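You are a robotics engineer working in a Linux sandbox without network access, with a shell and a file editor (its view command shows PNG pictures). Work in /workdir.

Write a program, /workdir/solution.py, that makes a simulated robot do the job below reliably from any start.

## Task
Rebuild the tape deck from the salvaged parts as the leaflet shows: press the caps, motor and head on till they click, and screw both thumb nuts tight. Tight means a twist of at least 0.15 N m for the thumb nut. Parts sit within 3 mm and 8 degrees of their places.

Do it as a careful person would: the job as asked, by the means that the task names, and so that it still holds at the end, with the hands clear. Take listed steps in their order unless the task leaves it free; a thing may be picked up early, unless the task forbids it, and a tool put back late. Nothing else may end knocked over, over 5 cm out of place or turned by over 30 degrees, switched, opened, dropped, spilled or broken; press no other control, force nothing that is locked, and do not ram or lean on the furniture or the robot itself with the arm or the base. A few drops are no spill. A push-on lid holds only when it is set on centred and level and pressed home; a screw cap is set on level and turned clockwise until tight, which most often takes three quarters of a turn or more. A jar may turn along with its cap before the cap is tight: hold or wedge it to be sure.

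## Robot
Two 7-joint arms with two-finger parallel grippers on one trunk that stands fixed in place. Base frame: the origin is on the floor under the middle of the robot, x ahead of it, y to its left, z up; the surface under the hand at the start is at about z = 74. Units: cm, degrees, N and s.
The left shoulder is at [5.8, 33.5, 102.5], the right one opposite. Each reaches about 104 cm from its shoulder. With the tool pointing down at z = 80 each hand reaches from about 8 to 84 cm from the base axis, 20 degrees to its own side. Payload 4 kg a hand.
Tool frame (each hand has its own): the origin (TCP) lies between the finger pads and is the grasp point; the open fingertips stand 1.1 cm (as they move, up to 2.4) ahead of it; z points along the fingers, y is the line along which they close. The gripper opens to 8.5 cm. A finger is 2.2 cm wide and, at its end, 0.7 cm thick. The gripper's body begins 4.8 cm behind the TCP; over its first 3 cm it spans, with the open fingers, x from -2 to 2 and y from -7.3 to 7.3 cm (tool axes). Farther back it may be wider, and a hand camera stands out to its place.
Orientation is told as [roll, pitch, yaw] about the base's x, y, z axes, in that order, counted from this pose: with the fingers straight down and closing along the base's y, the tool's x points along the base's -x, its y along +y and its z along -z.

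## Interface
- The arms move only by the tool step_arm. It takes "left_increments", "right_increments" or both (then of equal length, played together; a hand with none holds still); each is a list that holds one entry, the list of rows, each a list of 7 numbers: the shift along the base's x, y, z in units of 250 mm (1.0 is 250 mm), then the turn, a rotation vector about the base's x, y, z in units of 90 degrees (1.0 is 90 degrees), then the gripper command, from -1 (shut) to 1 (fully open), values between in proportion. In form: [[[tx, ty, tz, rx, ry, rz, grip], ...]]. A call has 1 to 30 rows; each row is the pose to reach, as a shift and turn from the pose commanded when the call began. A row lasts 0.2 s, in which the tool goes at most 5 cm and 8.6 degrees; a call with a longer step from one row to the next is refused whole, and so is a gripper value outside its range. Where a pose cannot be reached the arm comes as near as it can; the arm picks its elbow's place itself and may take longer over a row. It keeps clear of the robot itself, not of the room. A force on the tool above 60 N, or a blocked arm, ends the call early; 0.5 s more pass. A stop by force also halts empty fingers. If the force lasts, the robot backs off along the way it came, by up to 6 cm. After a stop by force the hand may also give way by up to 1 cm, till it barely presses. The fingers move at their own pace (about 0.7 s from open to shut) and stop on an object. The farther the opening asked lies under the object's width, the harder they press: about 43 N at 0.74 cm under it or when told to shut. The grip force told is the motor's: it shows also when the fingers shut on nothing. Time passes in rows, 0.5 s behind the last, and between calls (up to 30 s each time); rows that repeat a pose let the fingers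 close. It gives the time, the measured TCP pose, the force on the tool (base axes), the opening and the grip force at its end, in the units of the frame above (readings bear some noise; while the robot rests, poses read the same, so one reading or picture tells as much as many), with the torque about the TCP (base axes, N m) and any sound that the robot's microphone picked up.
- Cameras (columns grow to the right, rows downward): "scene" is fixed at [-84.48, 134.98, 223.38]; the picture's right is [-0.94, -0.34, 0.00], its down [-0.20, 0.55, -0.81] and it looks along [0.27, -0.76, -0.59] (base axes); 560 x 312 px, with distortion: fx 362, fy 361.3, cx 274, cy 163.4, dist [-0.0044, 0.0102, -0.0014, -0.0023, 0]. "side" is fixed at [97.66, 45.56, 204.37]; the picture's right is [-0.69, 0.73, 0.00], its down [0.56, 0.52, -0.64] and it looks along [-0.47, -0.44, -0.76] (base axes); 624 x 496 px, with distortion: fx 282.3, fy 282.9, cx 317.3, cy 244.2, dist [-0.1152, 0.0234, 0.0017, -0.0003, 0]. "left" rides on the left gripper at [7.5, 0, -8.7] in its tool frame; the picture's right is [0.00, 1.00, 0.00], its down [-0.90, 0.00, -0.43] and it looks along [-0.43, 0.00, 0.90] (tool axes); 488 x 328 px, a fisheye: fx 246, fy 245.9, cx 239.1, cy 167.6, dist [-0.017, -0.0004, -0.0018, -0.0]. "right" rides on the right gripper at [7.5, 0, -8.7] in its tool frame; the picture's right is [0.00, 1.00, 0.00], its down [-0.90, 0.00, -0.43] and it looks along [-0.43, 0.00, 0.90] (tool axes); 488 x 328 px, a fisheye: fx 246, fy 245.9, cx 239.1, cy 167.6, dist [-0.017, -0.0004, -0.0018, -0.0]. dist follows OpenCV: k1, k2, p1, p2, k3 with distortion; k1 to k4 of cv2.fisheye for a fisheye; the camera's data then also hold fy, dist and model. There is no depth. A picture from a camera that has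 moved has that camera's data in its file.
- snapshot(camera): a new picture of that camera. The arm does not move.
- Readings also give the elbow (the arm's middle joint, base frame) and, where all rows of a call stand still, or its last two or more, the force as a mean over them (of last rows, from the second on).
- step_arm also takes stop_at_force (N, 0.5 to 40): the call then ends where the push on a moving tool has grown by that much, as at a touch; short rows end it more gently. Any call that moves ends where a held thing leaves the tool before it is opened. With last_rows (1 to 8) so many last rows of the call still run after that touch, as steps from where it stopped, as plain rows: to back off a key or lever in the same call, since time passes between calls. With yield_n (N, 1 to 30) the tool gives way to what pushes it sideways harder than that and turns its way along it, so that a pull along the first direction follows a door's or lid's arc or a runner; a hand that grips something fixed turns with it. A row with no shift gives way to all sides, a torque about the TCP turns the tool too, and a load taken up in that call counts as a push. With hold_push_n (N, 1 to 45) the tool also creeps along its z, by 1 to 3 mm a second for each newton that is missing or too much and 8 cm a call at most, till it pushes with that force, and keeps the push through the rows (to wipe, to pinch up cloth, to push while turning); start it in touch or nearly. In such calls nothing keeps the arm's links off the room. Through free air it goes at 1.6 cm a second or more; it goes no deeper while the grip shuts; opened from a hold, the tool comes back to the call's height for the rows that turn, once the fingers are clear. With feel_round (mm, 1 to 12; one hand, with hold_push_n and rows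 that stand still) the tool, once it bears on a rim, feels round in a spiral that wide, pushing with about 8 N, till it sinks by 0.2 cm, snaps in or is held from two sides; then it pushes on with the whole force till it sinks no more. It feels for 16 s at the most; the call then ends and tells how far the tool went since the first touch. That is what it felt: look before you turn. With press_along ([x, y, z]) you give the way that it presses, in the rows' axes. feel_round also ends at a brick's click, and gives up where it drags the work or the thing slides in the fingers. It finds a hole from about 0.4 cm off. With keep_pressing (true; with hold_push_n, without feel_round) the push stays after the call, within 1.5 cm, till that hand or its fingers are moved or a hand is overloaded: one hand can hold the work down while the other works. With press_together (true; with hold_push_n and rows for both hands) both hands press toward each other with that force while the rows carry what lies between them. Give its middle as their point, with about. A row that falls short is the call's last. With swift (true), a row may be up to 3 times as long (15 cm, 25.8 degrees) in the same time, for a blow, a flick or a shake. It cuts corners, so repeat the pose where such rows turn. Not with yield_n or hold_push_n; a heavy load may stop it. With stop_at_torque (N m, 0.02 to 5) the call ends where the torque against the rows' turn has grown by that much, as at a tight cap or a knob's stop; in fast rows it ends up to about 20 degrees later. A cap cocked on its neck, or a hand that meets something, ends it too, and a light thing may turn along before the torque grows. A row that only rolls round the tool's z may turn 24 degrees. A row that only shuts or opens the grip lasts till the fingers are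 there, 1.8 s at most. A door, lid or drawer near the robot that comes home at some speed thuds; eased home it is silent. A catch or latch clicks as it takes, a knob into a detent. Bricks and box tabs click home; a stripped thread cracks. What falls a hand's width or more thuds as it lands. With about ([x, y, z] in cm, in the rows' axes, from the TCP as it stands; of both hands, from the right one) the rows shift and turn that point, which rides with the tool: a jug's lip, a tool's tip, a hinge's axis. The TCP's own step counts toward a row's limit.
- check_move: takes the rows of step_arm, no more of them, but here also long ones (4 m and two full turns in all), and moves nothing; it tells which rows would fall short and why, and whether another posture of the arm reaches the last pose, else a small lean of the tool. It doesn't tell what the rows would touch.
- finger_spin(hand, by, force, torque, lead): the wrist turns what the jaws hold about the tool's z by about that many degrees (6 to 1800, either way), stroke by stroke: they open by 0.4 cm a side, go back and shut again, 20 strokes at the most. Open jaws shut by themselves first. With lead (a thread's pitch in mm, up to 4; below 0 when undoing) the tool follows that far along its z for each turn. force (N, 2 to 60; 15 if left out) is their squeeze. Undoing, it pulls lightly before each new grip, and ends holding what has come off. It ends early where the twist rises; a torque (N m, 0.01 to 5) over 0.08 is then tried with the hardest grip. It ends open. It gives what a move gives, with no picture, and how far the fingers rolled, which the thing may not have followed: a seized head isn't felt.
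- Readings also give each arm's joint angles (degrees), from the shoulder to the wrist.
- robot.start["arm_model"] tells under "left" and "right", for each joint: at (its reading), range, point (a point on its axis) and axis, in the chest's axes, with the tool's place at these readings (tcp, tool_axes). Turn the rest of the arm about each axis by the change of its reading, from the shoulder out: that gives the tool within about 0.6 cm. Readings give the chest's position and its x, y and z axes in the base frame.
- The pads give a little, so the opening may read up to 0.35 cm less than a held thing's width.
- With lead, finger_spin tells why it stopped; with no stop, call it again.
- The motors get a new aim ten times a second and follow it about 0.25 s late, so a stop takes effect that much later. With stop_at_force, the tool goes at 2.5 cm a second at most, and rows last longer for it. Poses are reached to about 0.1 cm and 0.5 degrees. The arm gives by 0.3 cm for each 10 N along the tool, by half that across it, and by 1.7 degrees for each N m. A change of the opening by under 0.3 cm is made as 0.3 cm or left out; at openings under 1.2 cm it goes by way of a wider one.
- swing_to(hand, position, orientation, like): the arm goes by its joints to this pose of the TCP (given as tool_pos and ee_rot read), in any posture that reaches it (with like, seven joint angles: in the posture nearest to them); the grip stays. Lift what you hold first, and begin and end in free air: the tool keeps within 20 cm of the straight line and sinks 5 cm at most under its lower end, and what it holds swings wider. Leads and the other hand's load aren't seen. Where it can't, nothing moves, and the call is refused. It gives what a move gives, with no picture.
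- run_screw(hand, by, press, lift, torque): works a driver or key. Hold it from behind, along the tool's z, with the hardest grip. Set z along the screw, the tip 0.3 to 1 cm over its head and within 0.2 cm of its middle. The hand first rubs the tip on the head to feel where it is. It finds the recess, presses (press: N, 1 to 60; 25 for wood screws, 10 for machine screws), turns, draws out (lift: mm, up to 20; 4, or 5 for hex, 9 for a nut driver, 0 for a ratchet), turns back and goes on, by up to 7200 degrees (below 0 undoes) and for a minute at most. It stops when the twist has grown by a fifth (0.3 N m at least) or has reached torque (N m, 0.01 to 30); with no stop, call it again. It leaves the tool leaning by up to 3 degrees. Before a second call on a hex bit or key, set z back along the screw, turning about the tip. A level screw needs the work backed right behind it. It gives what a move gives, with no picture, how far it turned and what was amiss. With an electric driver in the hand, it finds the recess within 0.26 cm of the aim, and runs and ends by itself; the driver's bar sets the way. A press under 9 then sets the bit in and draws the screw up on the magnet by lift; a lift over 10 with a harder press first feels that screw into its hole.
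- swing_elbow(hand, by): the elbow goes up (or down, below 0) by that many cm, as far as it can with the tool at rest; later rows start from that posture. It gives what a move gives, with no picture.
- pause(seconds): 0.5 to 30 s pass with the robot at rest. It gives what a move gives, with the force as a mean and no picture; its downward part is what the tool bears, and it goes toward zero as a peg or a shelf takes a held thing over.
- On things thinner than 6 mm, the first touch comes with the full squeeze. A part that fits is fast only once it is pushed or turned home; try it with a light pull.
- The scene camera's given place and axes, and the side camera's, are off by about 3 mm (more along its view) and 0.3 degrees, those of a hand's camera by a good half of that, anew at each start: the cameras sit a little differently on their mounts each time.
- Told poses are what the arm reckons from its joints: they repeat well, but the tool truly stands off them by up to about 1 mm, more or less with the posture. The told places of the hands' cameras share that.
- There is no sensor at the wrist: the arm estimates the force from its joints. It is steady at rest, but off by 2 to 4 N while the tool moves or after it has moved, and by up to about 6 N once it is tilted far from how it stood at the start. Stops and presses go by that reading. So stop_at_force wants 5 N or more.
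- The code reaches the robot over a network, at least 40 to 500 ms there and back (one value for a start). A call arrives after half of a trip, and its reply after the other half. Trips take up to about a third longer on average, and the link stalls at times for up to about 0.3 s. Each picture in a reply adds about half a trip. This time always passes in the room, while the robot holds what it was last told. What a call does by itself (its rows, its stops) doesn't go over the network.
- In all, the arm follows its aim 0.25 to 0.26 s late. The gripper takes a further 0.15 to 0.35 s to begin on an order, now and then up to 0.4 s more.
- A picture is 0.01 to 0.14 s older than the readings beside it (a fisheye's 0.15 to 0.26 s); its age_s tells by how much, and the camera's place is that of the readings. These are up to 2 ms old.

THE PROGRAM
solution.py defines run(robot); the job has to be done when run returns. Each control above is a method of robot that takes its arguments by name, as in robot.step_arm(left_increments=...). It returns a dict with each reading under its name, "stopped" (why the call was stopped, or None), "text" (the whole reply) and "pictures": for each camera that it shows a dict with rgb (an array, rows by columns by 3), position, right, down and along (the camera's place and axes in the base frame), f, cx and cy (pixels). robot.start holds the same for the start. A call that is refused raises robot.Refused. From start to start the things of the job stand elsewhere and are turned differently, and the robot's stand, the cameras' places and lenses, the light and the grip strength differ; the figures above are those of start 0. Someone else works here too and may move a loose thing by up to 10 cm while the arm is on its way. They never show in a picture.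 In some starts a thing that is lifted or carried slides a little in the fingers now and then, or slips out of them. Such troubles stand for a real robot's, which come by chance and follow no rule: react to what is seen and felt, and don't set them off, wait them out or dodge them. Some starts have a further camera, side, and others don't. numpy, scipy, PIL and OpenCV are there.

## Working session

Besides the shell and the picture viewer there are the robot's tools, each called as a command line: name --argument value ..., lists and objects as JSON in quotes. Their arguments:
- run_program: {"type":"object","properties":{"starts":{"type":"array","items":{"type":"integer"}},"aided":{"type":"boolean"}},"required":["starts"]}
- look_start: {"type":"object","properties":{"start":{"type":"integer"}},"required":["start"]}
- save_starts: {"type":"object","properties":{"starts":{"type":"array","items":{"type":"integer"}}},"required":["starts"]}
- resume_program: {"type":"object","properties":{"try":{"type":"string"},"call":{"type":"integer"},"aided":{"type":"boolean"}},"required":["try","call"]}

Start 0 reads:
t: 0.0
left_tool_pos: [50.3, 20.58, 105.69]
left_ee_rot: [0.0, -0.1, 0.0]
left_force: [0.0, 0.0, 0.0]
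left_moment: [0.0, 0.0, 0.0]
left_width: 8.53
left_grip_force: 0.1
left_joint angles: [-19.1, 32.2, -60.9, 77.2, 27.8, 86.2, 140.5]
left_elbow: [26.38, 41.0, 138.4]
right_tool_pos: [41.36, -20.07, 111.84]
right_ee_rot: [0.1, -0.1, 0.0]
right_force: [0.0, 0.0, 0.0]
right_moment: [0.0, 0.0, 0.0]
right_width: 8.53
right_grip_force: 0.1
right_joint angles: [-26.9, 17.5, -64.3, 82.5, 15.7, 89.6, 143.6]
right_elbow: [16.4, -39.3, 142.8]
chest position: [-0.0, -0.02, 102.47]
chest axes: [[1.0, 0.0, 0.0], [0.0, 1.0, 0.0], [0.0, 0.0, 1.0]]
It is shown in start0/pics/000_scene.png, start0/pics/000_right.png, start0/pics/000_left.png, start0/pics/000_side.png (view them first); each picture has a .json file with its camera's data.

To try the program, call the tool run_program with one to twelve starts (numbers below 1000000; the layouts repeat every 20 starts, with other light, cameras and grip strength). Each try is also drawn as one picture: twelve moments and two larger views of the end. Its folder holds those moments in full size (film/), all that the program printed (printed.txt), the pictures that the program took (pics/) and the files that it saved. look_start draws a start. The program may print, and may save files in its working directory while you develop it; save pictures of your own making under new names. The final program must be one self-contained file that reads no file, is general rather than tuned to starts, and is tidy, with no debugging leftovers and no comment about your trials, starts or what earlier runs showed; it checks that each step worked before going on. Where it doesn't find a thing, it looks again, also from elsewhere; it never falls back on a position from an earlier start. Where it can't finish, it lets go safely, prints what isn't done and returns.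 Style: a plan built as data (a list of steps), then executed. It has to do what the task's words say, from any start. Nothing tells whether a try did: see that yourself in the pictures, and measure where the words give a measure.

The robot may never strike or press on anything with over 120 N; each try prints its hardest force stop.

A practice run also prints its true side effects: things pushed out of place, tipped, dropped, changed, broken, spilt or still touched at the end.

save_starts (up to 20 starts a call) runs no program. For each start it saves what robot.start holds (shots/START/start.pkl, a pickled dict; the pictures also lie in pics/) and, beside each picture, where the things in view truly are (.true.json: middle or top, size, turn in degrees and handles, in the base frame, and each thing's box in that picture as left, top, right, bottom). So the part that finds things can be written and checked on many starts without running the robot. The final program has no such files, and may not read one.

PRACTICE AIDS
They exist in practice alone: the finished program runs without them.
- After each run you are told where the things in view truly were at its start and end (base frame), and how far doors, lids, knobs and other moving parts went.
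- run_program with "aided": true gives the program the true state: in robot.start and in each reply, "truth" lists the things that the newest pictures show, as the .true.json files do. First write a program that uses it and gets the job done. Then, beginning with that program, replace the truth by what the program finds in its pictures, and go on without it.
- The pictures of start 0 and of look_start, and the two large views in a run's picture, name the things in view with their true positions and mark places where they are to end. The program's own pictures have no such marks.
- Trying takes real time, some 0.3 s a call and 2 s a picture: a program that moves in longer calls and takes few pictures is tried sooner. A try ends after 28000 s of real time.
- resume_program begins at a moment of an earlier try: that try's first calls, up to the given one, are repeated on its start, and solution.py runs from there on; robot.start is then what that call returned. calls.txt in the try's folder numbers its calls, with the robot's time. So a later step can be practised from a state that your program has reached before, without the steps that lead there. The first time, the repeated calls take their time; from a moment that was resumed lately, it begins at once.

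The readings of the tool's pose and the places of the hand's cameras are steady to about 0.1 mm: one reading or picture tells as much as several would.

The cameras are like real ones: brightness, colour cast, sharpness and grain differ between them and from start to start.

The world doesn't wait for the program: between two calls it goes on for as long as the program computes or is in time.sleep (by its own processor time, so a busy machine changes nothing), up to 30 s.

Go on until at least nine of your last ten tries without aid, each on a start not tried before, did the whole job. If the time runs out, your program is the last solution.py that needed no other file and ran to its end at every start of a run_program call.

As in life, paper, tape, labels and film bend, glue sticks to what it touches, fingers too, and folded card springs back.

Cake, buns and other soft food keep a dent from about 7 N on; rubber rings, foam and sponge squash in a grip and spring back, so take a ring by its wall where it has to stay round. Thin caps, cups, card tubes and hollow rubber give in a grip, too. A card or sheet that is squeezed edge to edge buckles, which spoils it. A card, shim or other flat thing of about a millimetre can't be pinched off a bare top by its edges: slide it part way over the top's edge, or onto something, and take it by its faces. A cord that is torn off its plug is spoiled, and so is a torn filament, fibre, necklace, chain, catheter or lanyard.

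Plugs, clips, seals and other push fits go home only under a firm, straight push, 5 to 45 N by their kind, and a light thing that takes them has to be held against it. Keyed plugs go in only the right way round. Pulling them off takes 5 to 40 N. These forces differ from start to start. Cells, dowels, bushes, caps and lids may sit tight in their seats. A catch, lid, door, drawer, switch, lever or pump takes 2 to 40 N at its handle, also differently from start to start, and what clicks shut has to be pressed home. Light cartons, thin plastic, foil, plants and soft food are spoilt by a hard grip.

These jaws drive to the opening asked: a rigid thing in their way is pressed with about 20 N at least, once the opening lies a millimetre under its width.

```bash
cd /workdir; ls -laR . | head -50; cat start0/pics/*.json; nproc; free -g; python3 --version
```

```text
.:
total 16
drwxr-xr-x  4 agent agent 4096 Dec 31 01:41 .
drwxr-xr-x 22 root  root  4096 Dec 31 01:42 ..
drwxr-xr-x  2 agent agent 4096 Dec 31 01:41 pics
drwxr-xr-x  3 agent agent 4096 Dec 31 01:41 start0

./pics:
total 8
drwxr-xr-x 2 agent agent 4096 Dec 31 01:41 .
drwxr-xr-x 4 agent agent 4096 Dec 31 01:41 ..

./start0:
total 12
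drwxr-xr-x 3 agent agent 4096 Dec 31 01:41 .
drwxr-xr-x 4 agent agent 4096 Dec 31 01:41 ..
drwxr-xr-x 2 agent agent 4096 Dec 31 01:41 pics

./start0/pics:
total 1136
drwxr-xr-x 2 agent agent   4096 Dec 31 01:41 .
drwxr-xr-x 3 agent agent   4096 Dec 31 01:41 ..
-rw-r--r-- 1 agent agent    267 Jan  1  1970 000_left.json
-rw-r--r-- 1 agent agent 194690 Jan  1  1970 000_left.png
-rw-r--r-- 1 agent agent    268 Jan  1  1970 000_right.json
-rw-r--r-- 1 agent agent 247060 Jan  1  1970 000_right.png
-rw-r--r-- 1 agent agent    276 Jan  1  1970 000_scene.json
-rw-r--r-- 1 agent agent 259720 Jan  1  1970 000_scene.png
-rw-r--r-- 1 agent agent    275 Jan  1  1970 000_side.json
-rw-r--r-- 1 agent agent 426927 Jan  1  1970 000_side.png
{"position": [42.8, 20.69, 114.4], "right": [-0.0004, 1.0, 0.0019], "down": [0.9017, -0.0004, 0.4323], "along": [0.4323, 0.0018, -0.9017], "f": 246.0, "cx": 239.1, "cy": 167.6, "fy": 245.9, "dist": [-0.017, -0.0004, -0.0018, -0.0], "model": "fisheye", "age_s": 0.171}{"position": [33.96, -20.11, 120.61], "right": [0.0003, 1.0, 0.0034], "down": [0.9017, -0.0017, 0.4323], "along": [0.4323, 0.003, -0.9017], "f": 246.0, "cx": 239.1, "cy": 167.6, "fy": 245.9, "dist": [-0.017, -0.0004, -0.0018, -0.0], "model": "fisheye", "age_s": 0.232}{"position": [-84.48, 134.98, 223.38], "right": [-0.9415, -0.337, 0.0], "down": [-0.1979, 0.553, -0.8093], "along": [0.2727, -0.762, -0.5873], "f": 362.0, "cx": 274.0, "cy": 163.4, "fy": 361.3, "dist": [-0.0044, 0.0102, -0.0014, -0.0023, 0], "model": "radial", "age_s": 0.042}{"position": [97.66, 45.56, 204.37], "right": [-0.6863, 0.7273, 0.0], "down": [0.5562, 0.5248, -0.6444], "along": [-0.4687, -0.4423, -0.7647], "f": 282.3, "cx": 317.3, "cy": 244.2, "fy": 282.9, "dist": [-0.1152, 0.0234, 0.0017, -0.0003, 0], "model": "radial",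 "age_s": 0.029}2
               total        used        free      shared  buff/cache   available
Mem:               3           0           3           0           0           3
Swap:              0           0           0
Python 3.13.15
```

View /workdir/start0/pics/000_scene.png

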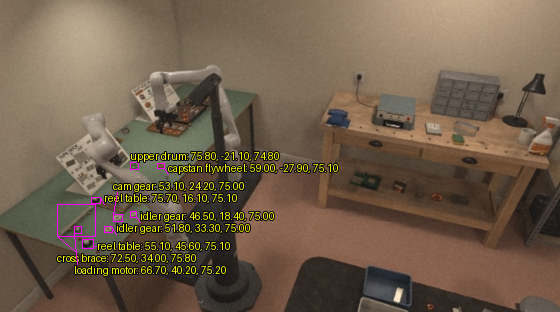

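View /workdir/start0/pics/000_right.png

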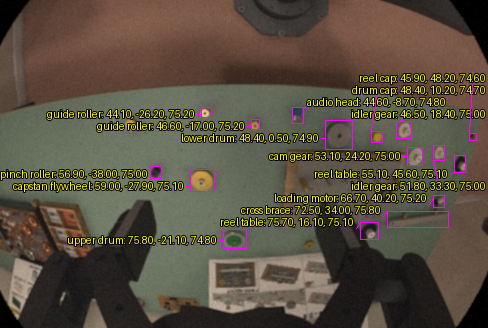

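View /workdir/start0/pics/000_left.png

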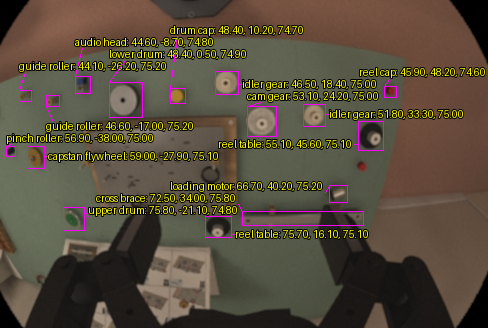

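View /workdir/start0/pics/000_side.png

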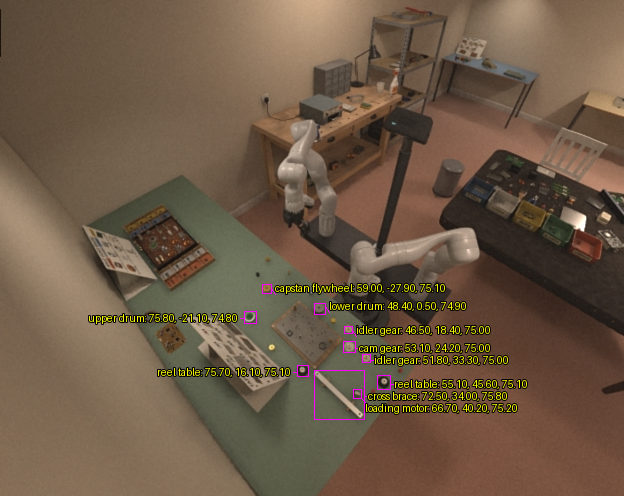

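save_starts --starts '[0,1,2,3,4,5,6,7,8,9,10,11,12,13,14,15,16,17,18,19]'

```text
shots/0: start.pkl, pics/000_scene.true.json, pics/000_right.true.json, pics/000_left.true.json, pics/000_side.true.json
shots/1: start.pkl, pics/000_scene.true.json, pics/000_right.true.json, pics/000_left.true.json, pics/000_side.true.json
shots/2: start.pkl, pics/000_scene.true.json, pics/000_right.true.json, pics/000_left.true.json, pics/000_side.true.json
shots/3: start.pkl, pics/000_scene.true.json, pics/000_right.true.json, pics/000_left.true.json, pics/000_side.true.json
shots/4: start.pkl, pics/000_scene.true.json, pics/000_right.true.json, pics/000_left.true.json, pics/000_side.true.json
shots/5: start.pkl, pics/000_scene.true.json, pics/000_right.true.json, pics/000_left.true.json, pics/000_side.true.json
shots/6: start.pkl, pics/000_scene.true.json, pics/000_right.true.json, pics/000_left.true.json, pics/000_side.true.json
shots/7: start.pkl, pics/000_scene.true.json, pics/000_right.true.json, pics/000_left.true.json, pics/000_side.true.json
shots/8: start.pkl, pics/000_scene.true.json, pics/000_right.true.json, pics/000_left.true.json, pics/000_side.true.json
shots/9: start.pkl, pics/000_scene.true.json, pics/000_right.true.json, pics/000_left.true.json, pics/000_side.true.json
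shots/10: start.pkl, pics/000_scene.true.json, pics/000_right.true.json, pics/000_left.true.json, pics/000_side.true.json
shots/11: start.pkl, pics/000_scene.true.json, pics/000_right.true.json, pics/000_left.true.json, pics/000_side.true.json
shots/12: start.pkl, pics/000_scene.true.json, pics/000_right.true.json, pics/000_left.true.json, pics/000_side.true.json
shots/13: start.pkl, pics/000_scene.true.json, pics/000_right.true.json, pics/000_left.true.json, pics/000_side.true.json
shots/14: start.pkl, pics/000_scene.true.json, pics/000_right.true.json, pics/000_left.true.json, pics/000_side.true.json
shots/15: start.pkl, pics/000_scene.true.json, pics/000_right.true.json, pics/000_left.true.json, pics/000_side.true.json
shots/16: start.pkl, pics/000_scene.true.json, pics/000_right.true.json, pics/000_left.true.json, pics/000_side.true.json
shots/17: start.pkl, pics/000_scene.true.json, pics/000_right.true.json, pics/000_left.true.json, pics/000_side.true.json
shots/18: start.pkl, pics/000_scene.true.json, pics/000_right.true.json, pics/000_left.true.json, pics/000_side.true.json
shots/19: start.pkl, pics/000_scene.true.json, pics/000_right.true.json, pics/000_left.true.json, pics/000_side.true.json
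```

```bash
cd /workdir; ls shots/0 shots/0/pics; cat shots/0/pics/000_left.true.json; echo; python3 -c "
import pickle
d=pickle.load(open('shots/0/start.pkl','rb'))
for k,v in d.items():
    if k=='pictures':
        for c,p in v.items(): print(c,{a:(b.shape if hasattr(b,'shape') else b) for a,b in p.items()})
    else: print(k,':',v)
"; pip list 2>/dev/null
```

```text
shots/0:
pics
start.pkl

shots/0/pics:
000_left.json
000_left.png
000_left.true.json
000_right.json
000_right.png
000_right.true.json
000_scene.json
000_scene.png
000_scene.true.json
000_side.json
000_side.png
000_side.true.json
{"time_s": 0.0, "things": [{"name": "reel table", "centre": [75.7, 16.1, 75.1], "size": [5.0, 5.0, 2.2], "yaw": -100.0, "tilt": 0, "foot_top_z": [74.0, 76.2], "box": [205, 216, 231, 237]}, {"name": "idler gear", "centre": [46.5, 18.4, 75.0], "size": [3.4, 3.4, 2.0], "yaw": -99.0, "tilt": 0, "foot_top_z": [74.0, 76.0], "box": [215, 71, 238, 94]}, {"name": "guide roller", "centre": [46.6, -17.0, 75.2], "size": [1.5, 1.5, 2.4], "yaw": 2.0, "tilt": 0, "foot_top_z": [74.0, 76.4], "box": [46, 95, 59, 106]}, {"name": "reel table", "centre": [55.1, 45.6, 75.1], "size": [5.0, 5.0, 2.2], "yaw": 100.0, "tilt": 0, "foot_top_z": [74.0, 76.2], "box": [358, 121, 383, 150]}, {"name": "idler gear", "centre": [51.8, 33.3, 75.0], "size": [3.4, 3.4, 2.0], "yaw": 48.0, "tilt": 0, "foot_top_z": [74.0, 76.0], "box": [303, 104, 325, 126]}, {"name": "guide roller", "centre": [44.1, -26.2, 75.2], "size": [1.5, 1.5, 2.4], "yaw": 83.0, "tilt": 0, "foot_top_z": [74.0, 76.4], "box": [19, 90, 31, 101]}, {"name": "cam gear", "centre": [53.1, 24.2, 75.0], "size": [4.6, 4.6, 2.1], "yaw": 92.0, "tilt": 0, "foot_top_z": [74.0, 76.1], "box": [247, 106, 276, 136]}, {"name": "capstan flywheel", "centre": [59.0, -27.9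, 75.1], "size": [4.8, 4.8, 2.2], "yaw": -60.0, "tilt": 0, "foot_top_z": [74.0, 76.2], "box": [27, 146, 44, 168]}, {"name": "pinch roller", "centre": [56.9, -38.0, 75.0], "size": [1.9, 1.9, 2.1], "yaw": -31.0, "tilt": 0, "foot_top_z": [74.0, 76.1], "box": [6, 146, 15, 156]}, {"name": "lower drum", "centre": [48.4, 0.5, 74.9], "size": [5.4, 5.4, 1.8], "yaw": 85.0, "tilt": 0, "foot_top_z": [74.0, 75.8], "box": [109, 82, 142, 117]}, {"name": "upper drum", "centre": [75.8, -21.1, 74.8], "size": [5.4, 5.4, 1.6], "yaw": -11.0, "tilt": 0, "foot_top_z": [74.0, 75.6], "box": [63, 207, 84, 230]}, {"name": "cross brace", "centre": [72.5, 34.0, 75.8], "size": [26.0, 2.0, 0.8], "yaw": -90.0, "tilt": 0, "foot_top_z": [75.4, 76.2], "box": [242, 211, 363, 225]}, {"name": "loading motor", "centre": [66.7, 40.2, 75.2], "size": [2.5, 2.5, 3.6], "yaw": 113.0, "tilt": 90, "foot_top_z": [74.0, 76.5], "box": [329, 185, 347, 202]}, {"name": "audio head", "centre": [44.6, -8.7, 74.8], "size": [1.6, 1.6, 2.6], "yaw": -3.0, "tilt": 90, "foot_top_z": [74.0, 75.6], "box": [75, 76, 90, 93]}, {"name": "drum cap", "centre": [48.4, 10.2, 74.7], "size": [2.2, 2.2, 1.4], "yaw": -37.0, "tilt": 0, "foot_top_z": [74.0, 75.4], "box": [170, 88, 185, 103]}, {"name": "reel cap", "centre": [45.9, 48.2, 74.6], "size": [1.6, 1.6, 1.3], "yaw": -59.0, "tilt": 0, "foot_top_z": [74.0, 75.3], "box": [384, 86, 396, 97]}]}
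stopped : None
text : t: 0.0
left_tool_pos: [50.3, 20.58, 105.69]
left_ee_rot: [0.0, -0.1, 0.0]
left_force: [0.0, 0.0, 0.0]
left_moment: [0.0, 0.0, 0.0]
left_width: 8.53
left_grip_force: 0.1
left_joint angles: [-19.1, 32.2, -60.9, 77.2, 27.8, 86.2, 140.5]
left_elbow: [26.38, 41.0, 138.4]
right_tool_pos: [41.36, -20.07, 111.84]
right_ee_rot: [0.1, -0.1, 0.0]
right_force: [0.0, 0.0, 0.0]
right_moment: [0.0, 0.0, 0.0]
right_width: 8.53
right_grip_force: 0.1
right_joint angles: [-26.9, 17.5, -64.3, 82.5, 15.7, 89.6, 143.6]
right_elbow: [16.4, -39.3, 142.8]
chest position: [-0.0, -0.02, 102.47]
chest axes: [[1.0, 0.0, 0.0], [0.0, 1.0, 0.0], [0.0, 0.0, 1.0]]
t : 0.0
left_tool_pos : [50.3, 20.58, 105.69]
left_ee_rot : [0.0, -0.1, 0.0]
left_force : [0.0, 0.0, 0.0]
left_moment : [0.0, 0.0, 0.0]
left_width : 8.53
left_grip_force : 0.1
left_joint angles : [-19.1, 32.2, -60.9, 77.2, 27.8, 86.2, 140.5]
left_elbow : [26.38, 41.0, 138.4]
right_tool_pos : [41.36, -20.07, 111.84]
right_ee_rot : [0.1, -0.1, 0.0]
right_force : [0.0, 0.0, 0.0]
right_moment : [0.0, 0.0, 0.0]
right_width : 8.53
right_grip_force : 0.1
right_joint angles : [-26.9, 17.5, -64.3, 82.5, 15.7, 89.6, 143.6]
right_elbow : [16.4, -39.3, 142.8]
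chest position : [-0.0, -0.02, 102.47]
chest axes : [[1.0, 0.0, 0.0], [0.0, 1.0, 0.0], [0.0, 0.0, 1.0]]
scene {'position': (3,), 'right': (3,), 'down': (3,), 'along': (3,), 'f': 362.0, 'cx': 274.0, 'cy': 163.4, 'fy': 361.3, 'dist': (5,), 'model': 'radial', 'age_s': 0.042, 'rgb': (312, 560, 3)}
right {'position': (3,), 'right': (3,), 'down': (3,), 'along': (3,), 'f': 246.0, 'cx': 239.1, 'cy': 167.6, 'fy': 245.9, 'dist': (4,), 'model': 'fisheye', 'age_s': 0.232, 'rgb': (328, 488, 3)}
left {'position': (3,), 'right': (3,), 'down': (3,), 'along': (3,), 'f': 246.0, 'cx': 239.1, 'cy': 167.6, 'fy': 245.9, 'dist': (4,), 'model': 'fisheye', 'age_s': 0.171, 'rgb': (328, 488, 3)}
side {'position': (3,), 'right': (3,), 'down': (3,), 'along': (3,), 'f': 282.3, 'cx': 317.3, 'cy': 244.2, 'fy': 282.9, 'dist': (5,), 'model': 'radial', 'age_s': 0.029, 'rgb': (496, 624, 3)}
arm_model : {'left': {'at': [-19.11, 32.15, -60.85, 77.22, 27.82, 86.19, 140.5], 'range': [[-175.0, 175.0], [-126.0, 126.0], [-175.0, 175.0], [2.0, 145.0], [-175.0, 175.0], [-117.0, 117.0], [-175.0, 175.0]], 'point': [[6.0, 33.0, -12.84], [5.82, 33.51, 0.0], [16.19, 37.77, 17.81], [26.43, 40.99, 35.92], [42.13, 27.32, 34.85], [50.28, 20.58, 34.16], [50.29, 20.57, 17.41]], 'axis': [[0.0, 0.0, -1.0], [-0.3273, 0.9449, 0.0], [0.5029, 0.1742, 0.8466], [0.5393, 0.7023, -0.4648], [0.77, -0.6347, -0.0656], [0.6361, 0.7716, 0.001], [0.0013, 0.0002, -1.0]], 'slides': [False, False, False, False, False, False, False], 'tcp': [50.31, 20.57, 3.2], 'tool_axes': [[-1.0, 0.0, -0.0013], [0.0, 1.0, 0.0002], [0.0013, 0.0002, -1.0]]}, 'right': {'at': [-26.9, 17.53, -64.26, 82.48, 15.7, 89.61, 143.61], 'range': [[-175.0, 175.0], [-126.0, 126.0], [-175.0, 175.0], [2.0, 145.0], [-175.0, 175.0], [-117.0, 117.0], [-175.0, 175.0]], 'point': [[6.0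, -33.0, -12.84], [5.76, -33.48, 0.0], [11.12, -36.92, 20.06], [16.41, -39.29, 40.29], [32.83, -26.44, 40.37], [41.35, -20.14, 40.32], [41.36, -20.1, 23.57]], 'axis': [[0.0, 0.0, 1.0], [0.4525, 0.8918, 0.0], [-0.2686, 0.1363, -0.9536], [-0.5695, 0.7759, 0.2713], [-0.8053, -0.5928, 0.0048], [-0.5928, 0.8053, 0.0007], [-0.0011, -0.0017, 1.0]], 'slides': [False, False, False, False, False, False, False], 'tcp': [41.37, -20.08, 9.37], 'tool_axes': [[-1.0, 0.0006, -0.0011], [0.0006, 1.0, 0.0017], [0.0011, 0.0017, -1.0]]}}
```

```bash
cd /workdir; python3 -c "
import json,glob
for s in range(20):
    T={}
    for f in glob.glob(f'shots/{s}/pics/*.true.json'):
        for t in json.load(open(f))['things']:
            T[(t['name'],tuple(t['centre']))]=t
    print('START',s,len(T))
    for k in sorted(T):
        t=T[k]; 
        if s<4: print('  ',{a:b for a,b in t.items() if a!='box'})
    if s>=4: print('   ',[(k[0],k[1][:2]) for k in sorted(T)])
"; python3 -c "import cv2,scipy,numpy;print(cv2.__version__,scipy.__version__,numpy.__version__)"; python3 -c "import torch" ; python3 -c "import sklearn"; python3 -c "import matplotlib"; which gcc g++ cc; python3 -c "import numba"
```

```text
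START 0 16
   {'name': 'audio head', 'centre': [44.6, -8.7, 74.8], 'size': [1.6, 1.6, 2.6], 'yaw': -3.0, 'tilt': 90, 'foot_top_z': [74.0, 75.6]}
   {'name': 'cam gear', 'centre': [53.1, 24.2, 75.0], 'size': [4.6, 4.6, 2.1], 'yaw': 92.0, 'tilt': 0, 'foot_top_z': [74.0, 76.1]}
   {'name': 'capstan flywheel', 'centre': [59.0, -27.9, 75.1], 'size': [4.8, 4.8, 2.2], 'yaw': -60.0, 'tilt': 0, 'foot_top_z': [74.0, 76.2]}
   {'name': 'cross brace', 'centre': [72.5, 34.0, 75.8], 'size': [26.0, 2.0, 0.8], 'yaw': -90.0, 'tilt': 0, 'foot_top_z': [75.4, 76.2]}
   {'name': 'drum cap', 'centre': [48.4, 10.2, 74.7], 'size': [2.2, 2.2, 1.4], 'yaw': -37.0, 'tilt': 0, 'foot_top_z': [74.0, 75.4]}
   {'name': 'guide roller', 'centre': [44.1, -26.2, 75.2], 'size': [1.5, 1.5, 2.4], 'yaw': 83.0, 'tilt': 0, 'foot_top_z': [74.0, 76.4]}
   {'name': 'guide roller', 'centre': [46.6, -17.0, 75.2], 'size': [1.5, 1.5, 2.4], 'yaw': 2.0, 'tilt': 0, 'foot_top_z': [74.0, 76.4]}
   {'name': 'idler gear', 'centre': [46.5, 18.4, 75.0], 'size': [3.4, 3.4, 2.0], 'yaw': -99.0, 'tilt': 0, 'foot_top_z': [74.0, 76.0]}
   {'name': 'idler gear', 'centre': [51.8, 33.3, 75.0], 'size': [3.4, 3.4, 2.0], 'yaw': 48.0, 'tilt': 0, 'foot_top_z': [74.0, 76.0]}
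   {'name': 'loading motor', 'centre': [66.7, 40.2, 75.2], 'size': [2.5, 2.5, 3.6], 'yaw': 113.0, 'tilt': 90, 'foot_top_z': [74.0, 76.5]}
   {'name': 'lower drum', 'centre': [48.4, 0.5, 74.9], 'size': [5.4, 5.4, 1.8], 'yaw': 85.0, 'tilt': 0, 'foot_top_z': [74.0, 75.8]}
   {'name': 'pinch roller', 'centre': [56.9, -38.0, 75.0], 'size': [1.9, 1.9, 2.1], 'yaw': -31.0, 'tilt': 0, 'foot_top_z': [74.0, 76.1]}
   {'name': 'reel cap', 'centre': [45.9, 48.2, 74.6], 'size': [1.6, 1.6, 1.3], 'yaw': -59.0, 'tilt': 0, 'foot_top_z': [74.0, 75.3]}
   {'name': 'reel table', 'centre': [55.1, 45.6, 75.1], 'size': [5.0, 5.0, 2.2], 'yaw': 100.0, 'tilt': 0, 'foot_top_z': [74.0, 76.2]}
   {'name': 'reel table', 'centre': [75.7, 16.1, 75.1], 'size': [5.0, 5.0, 2.2], 'yaw': -100.0, 'tilt': 0, 'foot_top_z': [74.0, 76.2]}
   {'name': 'upper drum', 'centre': [75.8, -21.1, 74.8], 'size': [5.4, 5.4, 1.6], 'yaw': -11.0, 'tilt': 0, 'foot_top_z': [74.0, 75.6]}
START 1 16
   {'name': 'audio head', 'centre': [32.8, -22.3, 74.8], 'size': [1.6, 1.6, 2.6], 'yaw': -155.0, 'tilt': 90, 'foot_top_z': [74.0, 75.6]}
   {'name': 'cam gear', 'centre': [42.4, 41.0, 75.0], 'size': [4.6, 4.6, 2.1], 'yaw': -18.0, 'tilt': 0, 'foot_top_z': [74.0, 76.1]}
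   {'name': 'capstan flywheel', 'centre': [43.2, -34.2, 75.1], 'size': [4.8, 4.8, 2.2], 'yaw': 5.0, 'tilt': 0, 'foot_top_z': [74.0, 76.2]}
   {'name': 'cross brace', 'centre': [57.5, 34.0, 75.8], 'size': [26.0, 2.0, 0.8], 'yaw': -90.0, 'tilt': 0, 'foot_top_z': [75.4, 76.2]}
   {'name': 'drum cap', 'centre': [61.9, -13.3, 74.7], 'size': [2.2, 2.2, 1.4], 'yaw': -75.0, 'tilt': 0, 'foot_top_z': [74.0, 75.4]}
   {'name': 'guide roller', 'centre': [31.5, -41.0, 75.2], 'size': [1.5, 1.5, 2.4], 'yaw': 61.0, 'tilt': 0, 'foot_top_z': [74.0, 76.4]}
   {'name': 'guide roller', 'centre': [31.5, 10.5, 75.2], 'size': [1.5, 1.5, 2.4], 'yaw': 155.0, 'tilt': 0, 'foot_top_z': [74.0, 76.4]}
   {'name': 'idler gear', 'centre': [60.9, 16.7, 75.0], 'size': [3.4, 3.4, 2.0], 'yaw': -94.0, 'tilt': 0, 'foot_top_z': [74.0, 76.0]}
   {'name': 'idler gear', 'centre': [65.1, 33.8, 75.0], 'size': [3.4, 3.4, 2.0], 'yaw': 101.0, 'tilt': 0, 'foot_top_z': [74.0, 76.0]}
   {'name': 'loading motor', 'centre': [36.3, 49.5, 75.2], 'size': [2.5, 2.5, 3.6], 'yaw': 49.0, 'tilt': 90, 'foot_top_z': [74.0, 76.5]}
   {'name': 'lower drum', 'centre': [44.2, -17.3, 74.9], 'size': [5.4, 5.4, 1.8], 'yaw': -154.0, 'tilt': 0, 'foot_top_z': [74.0, 75.8]}
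   {'name': 'pinch roller', 'centre': [55.8, -15.3, 75.0], 'size': [1.9, 1.9, 2.1], 'yaw': -15.0, 'tilt': 0, 'foot_top_z': [74.0, 76.1]}
   {'name': 'reel cap', 'centre': [27.5, 27.0, 74.6], 'size': [1.6, 1.6, 1.3], 'yaw': 66.0, 'tilt': 0, 'foot_top_z': [74.0, 75.3]}
   {'name': 'reel table', 'centre': [35.0, 34.8, 75.1], 'size': [5.0, 5.0, 2.2], 'yaw': 100.0, 'tilt': 0, 'foot_top_z': [74.0, 76.2]}
   {'name': 'reel table', 'centre': [45.1, 31.1, 75.1], 'size': [5.0, 5.0, 2.2], 'yaw': 108.0, 'tilt': 0, 'foot_top_z': [74.0, 76.2]}
   {'name': 'upper drum', 'centre': [59.1, -22.7, 74.8], 'size': [5.4, 5.4, 1.6], 'yaw': -40.0, 'tilt': 0, 'foot_top_z': [74.0, 75.6]}
START 2 16
   {'name': 'audio head', 'centre': [38.5, -54.5, 74.8], 'size': [1.6, 1.6, 2.6], 'yaw': 170.0, 'tilt': 90, 'foot_top_z': [74.0, 75.6]}
   {'name': 'cam gear', 'centre': [56.2, 22.7, 75.0], 'size': [4.6, 4.6, 2.1], 'yaw': -18.0, 'tilt': 0, 'foot_top_z': [74.0, 76.1]}
   {'name': 'capstan flywheel', 'centre': [38.9, -30.3, 75.1], 'size': [4.8, 4.8, 2.2], 'yaw': 152.0, 'tilt': 0, 'foot_top_z': [74.0, 76.2]}
   {'name': 'cross brace', 'centre': [62.5, 19.0, 75.8], 'size': [26.0, 2.0, 0.8], 'yaw': -90.0, 'tilt': 0, 'foot_top_z': [75.4, 76.2]}
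   {'name': 'drum cap', 'centre': [66.2, -15.8, 74.7], 'size': [2.2, 2.2, 1.4], 'yaw': 150.0, 'tilt': 0, 'foot_top_z': [74.0, 75.4]}
   {'name': 'guide roller', 'centre': [49.6, -28.6, 75.2], 'size': [1.5, 1.5, 2.4], 'yaw': -122.0, 'tilt': 0, 'foot_top_z': [74.0, 76.4]}
   {'name': 'guide roller', 'centre': [54.9, -53.0, 75.2], 'size': [1.5, 1.5, 2.4], 'yaw': -169.0, 'tilt': 0, 'foot_top_z': [74.0, 76.4]}
   {'name': 'idler gear', 'centre': [43.4, 17.7, 75.0], 'size': [3.4, 3.4, 2.0], 'yaw': -85.0, 'tilt': 0, 'foot_top_z': [74.0, 76.0]}
   {'name': 'idler gear', 'centre': [48.7, 12.9, 75.0], 'size': [3.4, 3.4, 2.0], 'yaw': -82.0, 'tilt': 0, 'foot_top_z': [74.0, 76.0]}
   {'name': 'loading motor', 'centre': [81.3, 15.0, 75.2], 'size': [2.5, 2.5, 3.6], 'yaw': 80.0, 'tilt': 90, 'foot_top_z': [74.0, 76.5]}
   {'name': 'lower drum', 'centre': [50.9, -38.1, 74.9], 'size': [5.4, 5.4, 1.8], 'yaw': 9.0, 'tilt': 0, 'foot_top_z': [74.0, 75.8]}
   {'name': 'pinch roller', 'centre': [63.0, -50.8, 75.0], 'size': [1.9, 1.9, 2.1], 'yaw': -149.0, 'tilt': 0, 'foot_top_z': [74.0, 76.1]}
   {'name': 'reel cap', 'centre': [50.6, 7.1, 74.6], 'size': [1.6, 1.6, 1.3], 'yaw': -47.0, 'tilt': 0, 'foot_top_z': [74.0, 75.3]}
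   {'name': 'reel table', 'centre': [34.8, -3.9, 75.1], 'size': [5.0, 5.0, 2.2], 'yaw': 174.0, 'tilt': 0, 'foot_top_z': [74.0, 76.2]}
   {'name': 'reel table', 'centre': [41.0, 30.6, 75.1], 'size': [5.0, 5.0, 2.2], 'yaw': -140.0, 'tilt': 0, 'foot_top_z': [74.0, 76.2]}
   {'name': 'upper drum', 'centre': [64.5, -37.6, 74.8], 'size': [5.4, 5.4, 1.6], 'yaw': -139.0, 'tilt': 0, 'foot_top_z': [74.0, 75.6]}
START 3 16
   {'name': 'audio head', 'centre': [30.8, 4.1, 74.8], 'size': [1.6, 1.6, 2.6], 'yaw': -44.0, 'tilt': 90, 'foot_top_z': [74.0, 75.6]}
   {'name': 'cam gear', 'centre': [32.2, 43.0, 75.0], 'size': [4.6, 4.6, 2.1], 'yaw': -29.0, 'tilt': 0, 'foot_top_z': [74.0, 76.1]}
   {'name': 'capstan flywheel', 'centre': [30.4, -39.0, 75.1], 'size': [4.8, 4.8, 2.2], 'yaw': 58.0, 'tilt': 0, 'foot_top_z': [74.0, 76.2]}
   {'name': 'cross brace', 'centre': [57.5, 34.0, 75.8], 'size': [26.0, 2.0, 0.8], 'yaw': -90.0, 'tilt': 0, 'foot_top_z': [75.4, 76.2]}
   {'name': 'drum cap', 'centre': [57.7, -30.4, 74.7], 'size': [2.2, 2.2, 1.4], 'yaw': -12.0, 'tilt': 0, 'foot_top_z': [74.0, 75.4]}
   {'name': 'guide roller', 'centre': [34.5, -13.1, 75.2], 'size': [1.5, 1.5, 2.4], 'yaw': 68.0, 'tilt': 0, 'foot_top_z': [74.0, 76.4]}
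   {'name': 'guide roller', 'centre': [35.6, -17.0, 75.2], 'size': [1.5, 1.5, 2.4], 'yaw': -93.0, 'tilt': 0, 'foot_top_z': [74.0, 76.4]}
   {'name': 'idler gear', 'centre': [31.9, -3.9, 75.0], 'size': [3.4, 3.4, 2.0], 'yaw': -109.0, 'tilt': 0, 'foot_top_z': [74.0, 76.0]}
   {'name': 'idler gear', 'centre': [40.9, 46.0, 75.0], 'size': [3.4, 3.4, 2.0], 'yaw': 174.0, 'tilt': 0, 'foot_top_z': [74.0, 76.0]}
   {'name': 'loading motor', 'centre': [52.9, 48.6, 75.2], 'size': [2.5, 2.5, 3.6], 'yaw': -64.0, 'tilt': 90, 'foot_top_z': [74.0, 76.5]}
   {'name': 'lower drum', 'centre': [55.2, -17.1, 74.9], 'size': [5.4, 5.4, 1.8], 'yaw': -162.0, 'tilt': 0, 'foot_top_z': [74.0, 75.8]}
   {'name': 'pinch roller', 'centre': [41.7, -13.1, 75.0], 'size': [1.9, 1.9, 2.1], 'yaw': -105.0, 'tilt': 0, 'foot_top_z': [74.0, 76.1]}
   {'name': 'reel cap', 'centre': [60.5, 5.6, 74.6], 'size': [1.6, 1.6, 1.3], 'yaw': 61.0, 'tilt': 0, 'foot_top_z': [74.0, 75.3]}
   {'name': 'reel table', 'centre': [35.1, 32.6, 75.1], 'size': [5.0, 5.0, 2.2], 'yaw': -32.0, 'tilt': 0, 'foot_top_z': [74.0, 76.2]}
   {'name': 'reel table', 'centre': [44.8, 30.9, 75.1], 'size': [5.0, 5.0, 2.2], 'yaw': -69.0, 'tilt': 0, 'foot_top_z': [74.0, 76.2]}
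   {'name': 'upper drum', 'centre': [66.3, -21.1, 74.8], 'size': [5.4, 5.4, 1.6], 'yaw': 73.0, 'tilt': 0, 'foot_top_z': [74.0, 75.6]}
START 4 16
    [('audio head', (51.8, -25.3)), ('cam gear', (47.5, 41.1)), ('capstan flywheel', (55.2, -33.3)), ('cross brace', (72.5, 29.0)), ('drum cap', (69.9, -32.3)), ('guide roller', (48.9, 0.6)), ('guide roller', (63.0, -25.3)), ('idler gear', (65.5, 21.9)), ('idler gear', (77.8, 1.1)), ('loading motor', (56.3, 25.8)), ('lower drum', (44.7, -17.7)), ('pinch roller', (55.5, -18.3)), ('reel cap', (40.7, 21.8)), ('reel table', (47.1, 27.4)), ('reel table', (48.9, 16.4)), ('upper drum', (70.4, -41.8))]
START 5 16
    [('audio head', (45.2, -30.2)), ('cam gear', (48.9, 27.2)), ('capstan flywheel', (57.1, -15.9)), ('cross brace', (57.5, 34.0)), ('drum cap', (61.9, 0.6)), ('guide roller', (28.5, -5.5)), ('guide roller', (33.1, 15.7)), ('idler gear', (52.4, 35.0)), ('idler gear', (63.9, 33.6)), ('loading motor', (62.8, 19.9)), ('lower drum', (30.9, 1.7)), ('pinch roller', (32.3, -40.6)), ('reel cap', (30.1, 11.5)), ('reel table', (38.8, 28.2)), ('reel table', (45.2, 46.5)), ('upper drum', (38.8, -34.3))]
START 6 16
    [('audio head', (63.6, -16.0)), ('cam gear', (60.2, 39.8)), ('capstan flywheel', (48.4, -18.3)), ('cross brace', (72.5, 29.0)), ('drum cap', (43.1, 10.5)), ('guide roller', (66.9, -28.8)), ('guide roller', (79.9, -7.4)), ('idler gear', (77.2, 17.3)), ('idler gear', (90.9, 23.5)), ('loading motor', (79.2, 9.4)), ('lower drum', (67.3, -21.9)), ('pinch roller', (74.2, -35.5)), ('reel cap', (48.8, 29.7)), ('reel table', (42.6, 17.3)), ('reel table', (57.3, 27.8)), ('upper drum', (44.5, -5.5))]
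START 7 16
    [('audio head', (47.2, -29.9)), ('cam gear', (39.8, 27.5)), ('capstan flywheel', (31.6, -17.3)), ('cross brace', (57.5, 19.0)), ('drum cap', (30.8, -33.1)), ('guide roller', (34.6, -8.1)), ('guide roller', (49.3, -46.2)), ('idler gear', (65.7, 27.7)), ('idler gear', (72.7, 14.5)), ('loading motor', (28.5, -6.9)), ('lower drum', (38.9, -31.8)), ('pinch roller', (48.7, -40.1)), ('reel cap', (53.5, 14.3)), ('reel table', (28.1, 10.5)), ('reel table', (43.3, 17.5)), ('upper drum', (36.4, -42.6))]
START 8 16
    [('audio head', (42.1, -25.1)), ('cam gear', (60.4, 33.0)), ('capstan flywheel', (37.8, -32.0)), ('cross brace', (67.5, 24.0)), ('drum cap', (50.8, -30.4)), ('guide roller', (44.2, -7.5)), ('guide roller', (49.2, -42.4)), ('idler gear', (42.9, 14.0)), ('idler gear', (72.7, 10.9)), ('loading motor', (43.2, 20.3)), ('lower drum', (42.2, -14.9)), ('pinch roller', (65.2, -30.5)), ('reel cap', (63.2, 20.7)), ('reel table', (37.9, -5.6)), ('reel table', (50.5, 28.8)), ('upper drum', (60.1, -55.3))]
START 9 16
    [('audio head', (53.9, -18.9)), ('cam gear', (37.5, 21.1)), ('capstan flywheel', (42.8, -38.8)), ('cross brace', (62.5, 29.0)), ('drum cap', (73.0, -33.6)), ('guide roller', (49.1, -21.9)), ('guide roller', (58.6, -34.9)), ('idler gear', (32.2, -7.9)), ('idler gear', (44.0, 19.1)), ('loading motor', (36.1, -0.4)), ('lower drum', (38.1, -24.3)), ('pinch roller', (58.6, -28.8)), ('reel cap', (43.8, 24.2)), ('reel table', (33.3, 7.1)), ('reel table', (45.2, 37.9)), ('upper drum', (66.5, -10.1))]
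START 10 16
    [('audio head', (76.5, -30.8)), ('cam gear', (44.4, 41.8)), ('capstan flywheel', (46.6, -11.2)), ('cross brace', (72.5, 34.0)), ('drum cap', (45.9, -3.3)), ('guide roller', (47.1, -24.8)), ('guide roller', (50.3, 16.4)), ('idler gear', (48.5, 2.0)), ('idler gear', (84.5, 31.7)), ('loading motor', (60.6, 38.1)), ('lower drum', (73.8, -16.2)), ('pinch roller', (57.0, -46.6)), ('reel cap', (55.5, 41.0)), ('reel table', (40.8, 7.2)), ('reel table', (45.8, 23.3)), ('upper drum', (66.5, -28.5))]
START 11 16
    [('audio head', (71.6, -25.4)), ('cam gear', (45.6, 41.6)), ('capstan flywheel', (66.1, -17.8)), ('cross brace', (67.5, 34.0)), ('drum cap', (64.3, -24.7)), ('guide roller', (52.4, -32.7)), ('guide roller', (68.7, -1.2)), ('idler gear', (39.4, 36.7)), ('idler gear', (50.7, 30.3)), ('loading motor', (68.7, 15.2)), ('lower drum', (56.5, -17.1)), ('pinch roller', (57.7, -29.3)), ('reel cap', (74.7, 30.8)), ('reel table', (40.7, 27.0)), ('reel table', (59.9, 26.8)), ('upper drum', (39.8, -38.3))]
START 12 16
    [('audio head', (43.2, -8.6)), ('cam gear', (44.5, 19.9)), ('capstan flywheel', (77.0, -37.2)), ('cross brace', (72.5, 34.0)), ('drum cap', (54.9, -39.7)), ('guide roller', (47.4, 12.2)), ('guide roller', (53.9, -16.3)), ('idler gear', (44.8, 4.8)), ('idler gear', (52.9, 43.4)), ('loading motor', (76.6, 2.1)), ('lower drum', (55.6, -22.4)), ('pinch roller', (44.4, -34.9)), ('reel cap', (65.9, 27.9)), ('reel table', (45.1, 28.5)), ('reel table', (53.5, 30.6)), ('upper drum', (64.6, -17.4))]
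START 13 16
    [('audio head', (24.9, -12.5)), ('cam gear', (26.4, 38.8)), ('capstan flywheel', (24.1, -25.3)), ('cross brace', (52.5, 39.0)), ('drum cap', (36.8, -15.5)), ('guide roller', (27.3, -5.1)), ('guide roller', (50.9, -8.1)), ('idler gear', (55.4, 11.0)), ('idler gear', (64.1, 47.3)), ('loading motor', (44.5, 35.5)), ('lower drum', (26.5, 2.0)), ('pinch roller', (46.7, -14.0)), ('reel cap', (39.1, 29.9)), ('reel table', (23.2, 27.0)), ('reel table', (35.3, 45.5)), ('upper drum', (41.9, -40.1))]
START 14 16
    [('audio head', (35.5, -11.3)), ('cam gear', (43.3, 24.6)), ('capstan flywheel', (47.4, -36.0)), ('cross brace', (67.5, 34.0)), ('drum cap', (54.4, -43.0)), ('guide roller', (39.2, 11.7)), ('guide roller', (44.4, -11.2)), ('idler gear', (49.9, 43.4)), ('idler gear', (70.1, 6.6)), ('loading motor', (58.5, 36.8)), ('lower drum', (66.7, -35.6)), ('pinch roller', (47.6, -28.6)), ('reel cap', (72.6, 23.8)), ('reel table', (40.0, 4.7)), ('reel table', (50.1, 33.1)), ('upper drum', (47.0, -19.7))]
START 15 16
    [('audio head', (36.2, -40.4)), ('cam gear', (39.3, 32.3)), ('capstan flywheel', (44.4, -38.9)), ('cross brace', (62.5, 24.0)), ('drum cap', (35.7, -14.5)), ('guide roller', (63.4, -49.3)), ('guide roller', (63.8, -26.2)), ('idler gear', (53.3, 17.5)), ('idler gear', (78.5, 16.8)), ('loading motor', (64.0, -0.7)), ('lower drum', (58.9, -37.1)), ('pinch roller', (45.6, -24.2)), ('reel cap', (39.0, -5.7)), ('reel table', (33.3, 18.5)), ('reel table', (43.6, 19.6)), ('upper drum', (34.6, -56.0))]
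START 16 16
    [('audio head', (67.5, -5.0)), ('cam gear', (51.4, 35.6)), ('capstan flywheel', (61.1, -41.6)), ('cross brace', (62.5, 29.0)), ('drum cap', (37.3, -15.9)), ('guide roller', (33.1, -7.2)), ('guide roller', (47.9, -30.6)), ('idler gear', (43.1, 39.4)), ('idler gear', (66.0, 12.5)), ('loading motor', (33.9, 12.6)), ('lower drum', (43.9, -23.5)), ('pinch roller', (53.5, -17.6)), ('reel cap', (47.9, 27.1)), ('reel table', (36.9, 19.8)), ('reel table', (55.4, 27.1)), ('upper drum', (35.6, 1.1))]
START 17 16
    [('audio head', (48.5, -25.8)), ('cam gear', (53.8, 21.5)), ('capstan flywheel', (36.9, -16.6)), ('cross brace', (62.5, 24.0)), ('drum cap', (33.2, -45.6)), ('guide roller', (37.4, -24.1)), ('guide roller', (57.8, -43.9)), ('idler gear', (47.5, 19.4)), ('idler gear', (55.6, 33.3)), ('loading motor', (66.5, 3.8)), ('lower drum', (64.8, -24.6)), ('pinch roller', (43.9, -38.8)), ('reel cap', (37.9, -1.3)), ('reel table', (37.0, 13.1)), ('reel table', (47.6, 30.9)), ('upper drum', (37.5, -32.3))]
START 18 16
    [('audio head', (36.2, -24.5)), ('cam gear', (51.0, 31.7)), ('capstan flywheel', (59.1, -34.7)), ('cross brace', (57.5, 24.0)), ('drum cap', (52.2, -40.9)), ('guide roller', (43.8, -26.7)), ('guide roller', (48.0, -56.3)), ('idler gear', (40.9, 25.0)), ('idler gear', (47.8, 14.5)), ('loading motor', (39.8, 18.9)), ('lower drum', (31.0, -0.1)), ('pinch roller', (50.8, -26.6)), ('reel cap', (62.1, -4.6)), ('reel table', (29.1, 27.5)), ('reel table', (30.7, 10.0)), ('upper drum', (59.0, -23.4))]
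START 19 16
    [('audio head', (69.7, -29.8)), ('cam gear', (50.4, 20.4)), ('capstan flywheel', (40.9, -27.6)), ('cross brace', (62.5, 24.0)), ('drum cap', (51.3, -23.6)), ('guide roller', (42.4, -52.5)), ('guide roller', (51.7, -28.5)), ('idler gear', (49.7, 27.7)), ('idler gear', (55.8, 31.7)), ('loading motor', (34.9, -5.4)), ('lower drum', (39.2, -41.3)), ('pinch roller', (58.9, -22.1)), ('reel cap', (54.5, 13.6)), ('reel table', (34.9, 4.2)), ('reel table', (37.5, 32.6)), ('upper drum', (33.6, -14.6))]
4.12.0 1.16.1 2.3.5Traceback (most recent call last):
  File "<string>", line 1, in <module>
    import torch
ModuleNotFoundError: No module named 'torch'
Traceback (most recent call last):
  File "<string>", line 1, in <module>
    import sklearn
ModuleNotFoundError: No module named 'sklearn'
Traceback (most recent call last):
  File "<string>", line 1, in <module>
    import matplotlib
ModuleNotFoundError: No module named 'matplotlib'
which: no gcc in (/usr/local/sbin:/usr/local/bin:/usr/sbin:/usr/bin:/sbin:/bin)
which: no g++ in (/usr/local/sbin:/usr/local/bin:/usr/sbin:/usr/bin:/sbin:/bin)
which: no cc in (/usr/local/sbin:/usr/local/bin:/usr/sbin:/usr/bin:/sbin:/bin)
Traceback (most recent call last):
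  File "<string>", line 1, in <module>
    import numba
ModuleNotFoundError: No module named 'numba'
```

look_start --start 1

```text
t: 0.0
left_tool_pos: [48.43, 44.15, 109.54]
left_ee_rot: [0.0, 0.0, 0.0]
left_force: [0.0, 0.0, 0.0]
left_moment: [0.0, 0.0, 0.0]
left_width: 8.53
left_grip_force: 0.1
left_joint angles: [6.9, 18.3, 31.7, 77.5, -9.5, 86.9, -156.0]
left_elbow: [19.5, 32.0, 142.3]
right_tool_pos: [37.35, -4.48, 104.1]
right_ee_rot: [0.1, -0.1, 0.0]
right_force: [0.0, 0.0, 0.0]
right_moment: [0.0, 0.0, 0.0]
right_width: 8.53
right_grip_force: 0.0
right_joint angles: [35.7, 16.8, -8.7, 87.7, 2.6, 75.6, 135.3]
right_elbow: [16.11, -26.39, 142.8]
chest position: [-0.02, 0.01, 102.49]
chest axes: [[1.0, 0.0, 0.0], [0.0, 1.0, 0.0], [0.0, 0.0, 1.0]]
pictures: runs/002_start1/pics/000_scene.png, runs/002_start1/pics/000_right.png, runs/002_start1/pics/000_left.png, runs/002_start1/pics/000_side.png
```

View /workdir/runs/002_start1/pics/000_right.png

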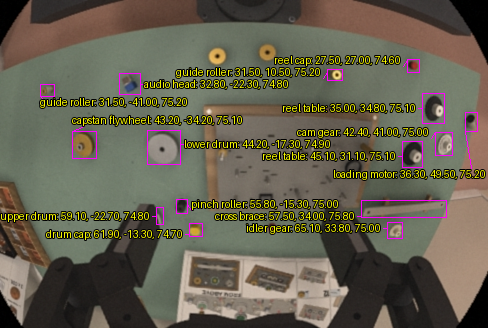

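```bash
cd /workdir; mkdir -p tmp; cat > tmp/up.py <<'E'
import sys,cv2
im=cv2.imread(sys.argv[1]); s=float(sys.argv[2]) if len(sys.argv)>2 else 3
if len(sys.argv)>3:
    x0,y0,x1,y1=map(int,sys.argv[3:7]); im=im[y0:y1,x0:x1]
cv2.imwrite('/workdir/tmp/v.png',cv2.resize(im,None,fx=s,fy=s,interpolation=cv2.INTER_CUBIC))
E
python3 tmp/up.py shots/0/pics/000_right.png 3
```

```text
(no output)
```

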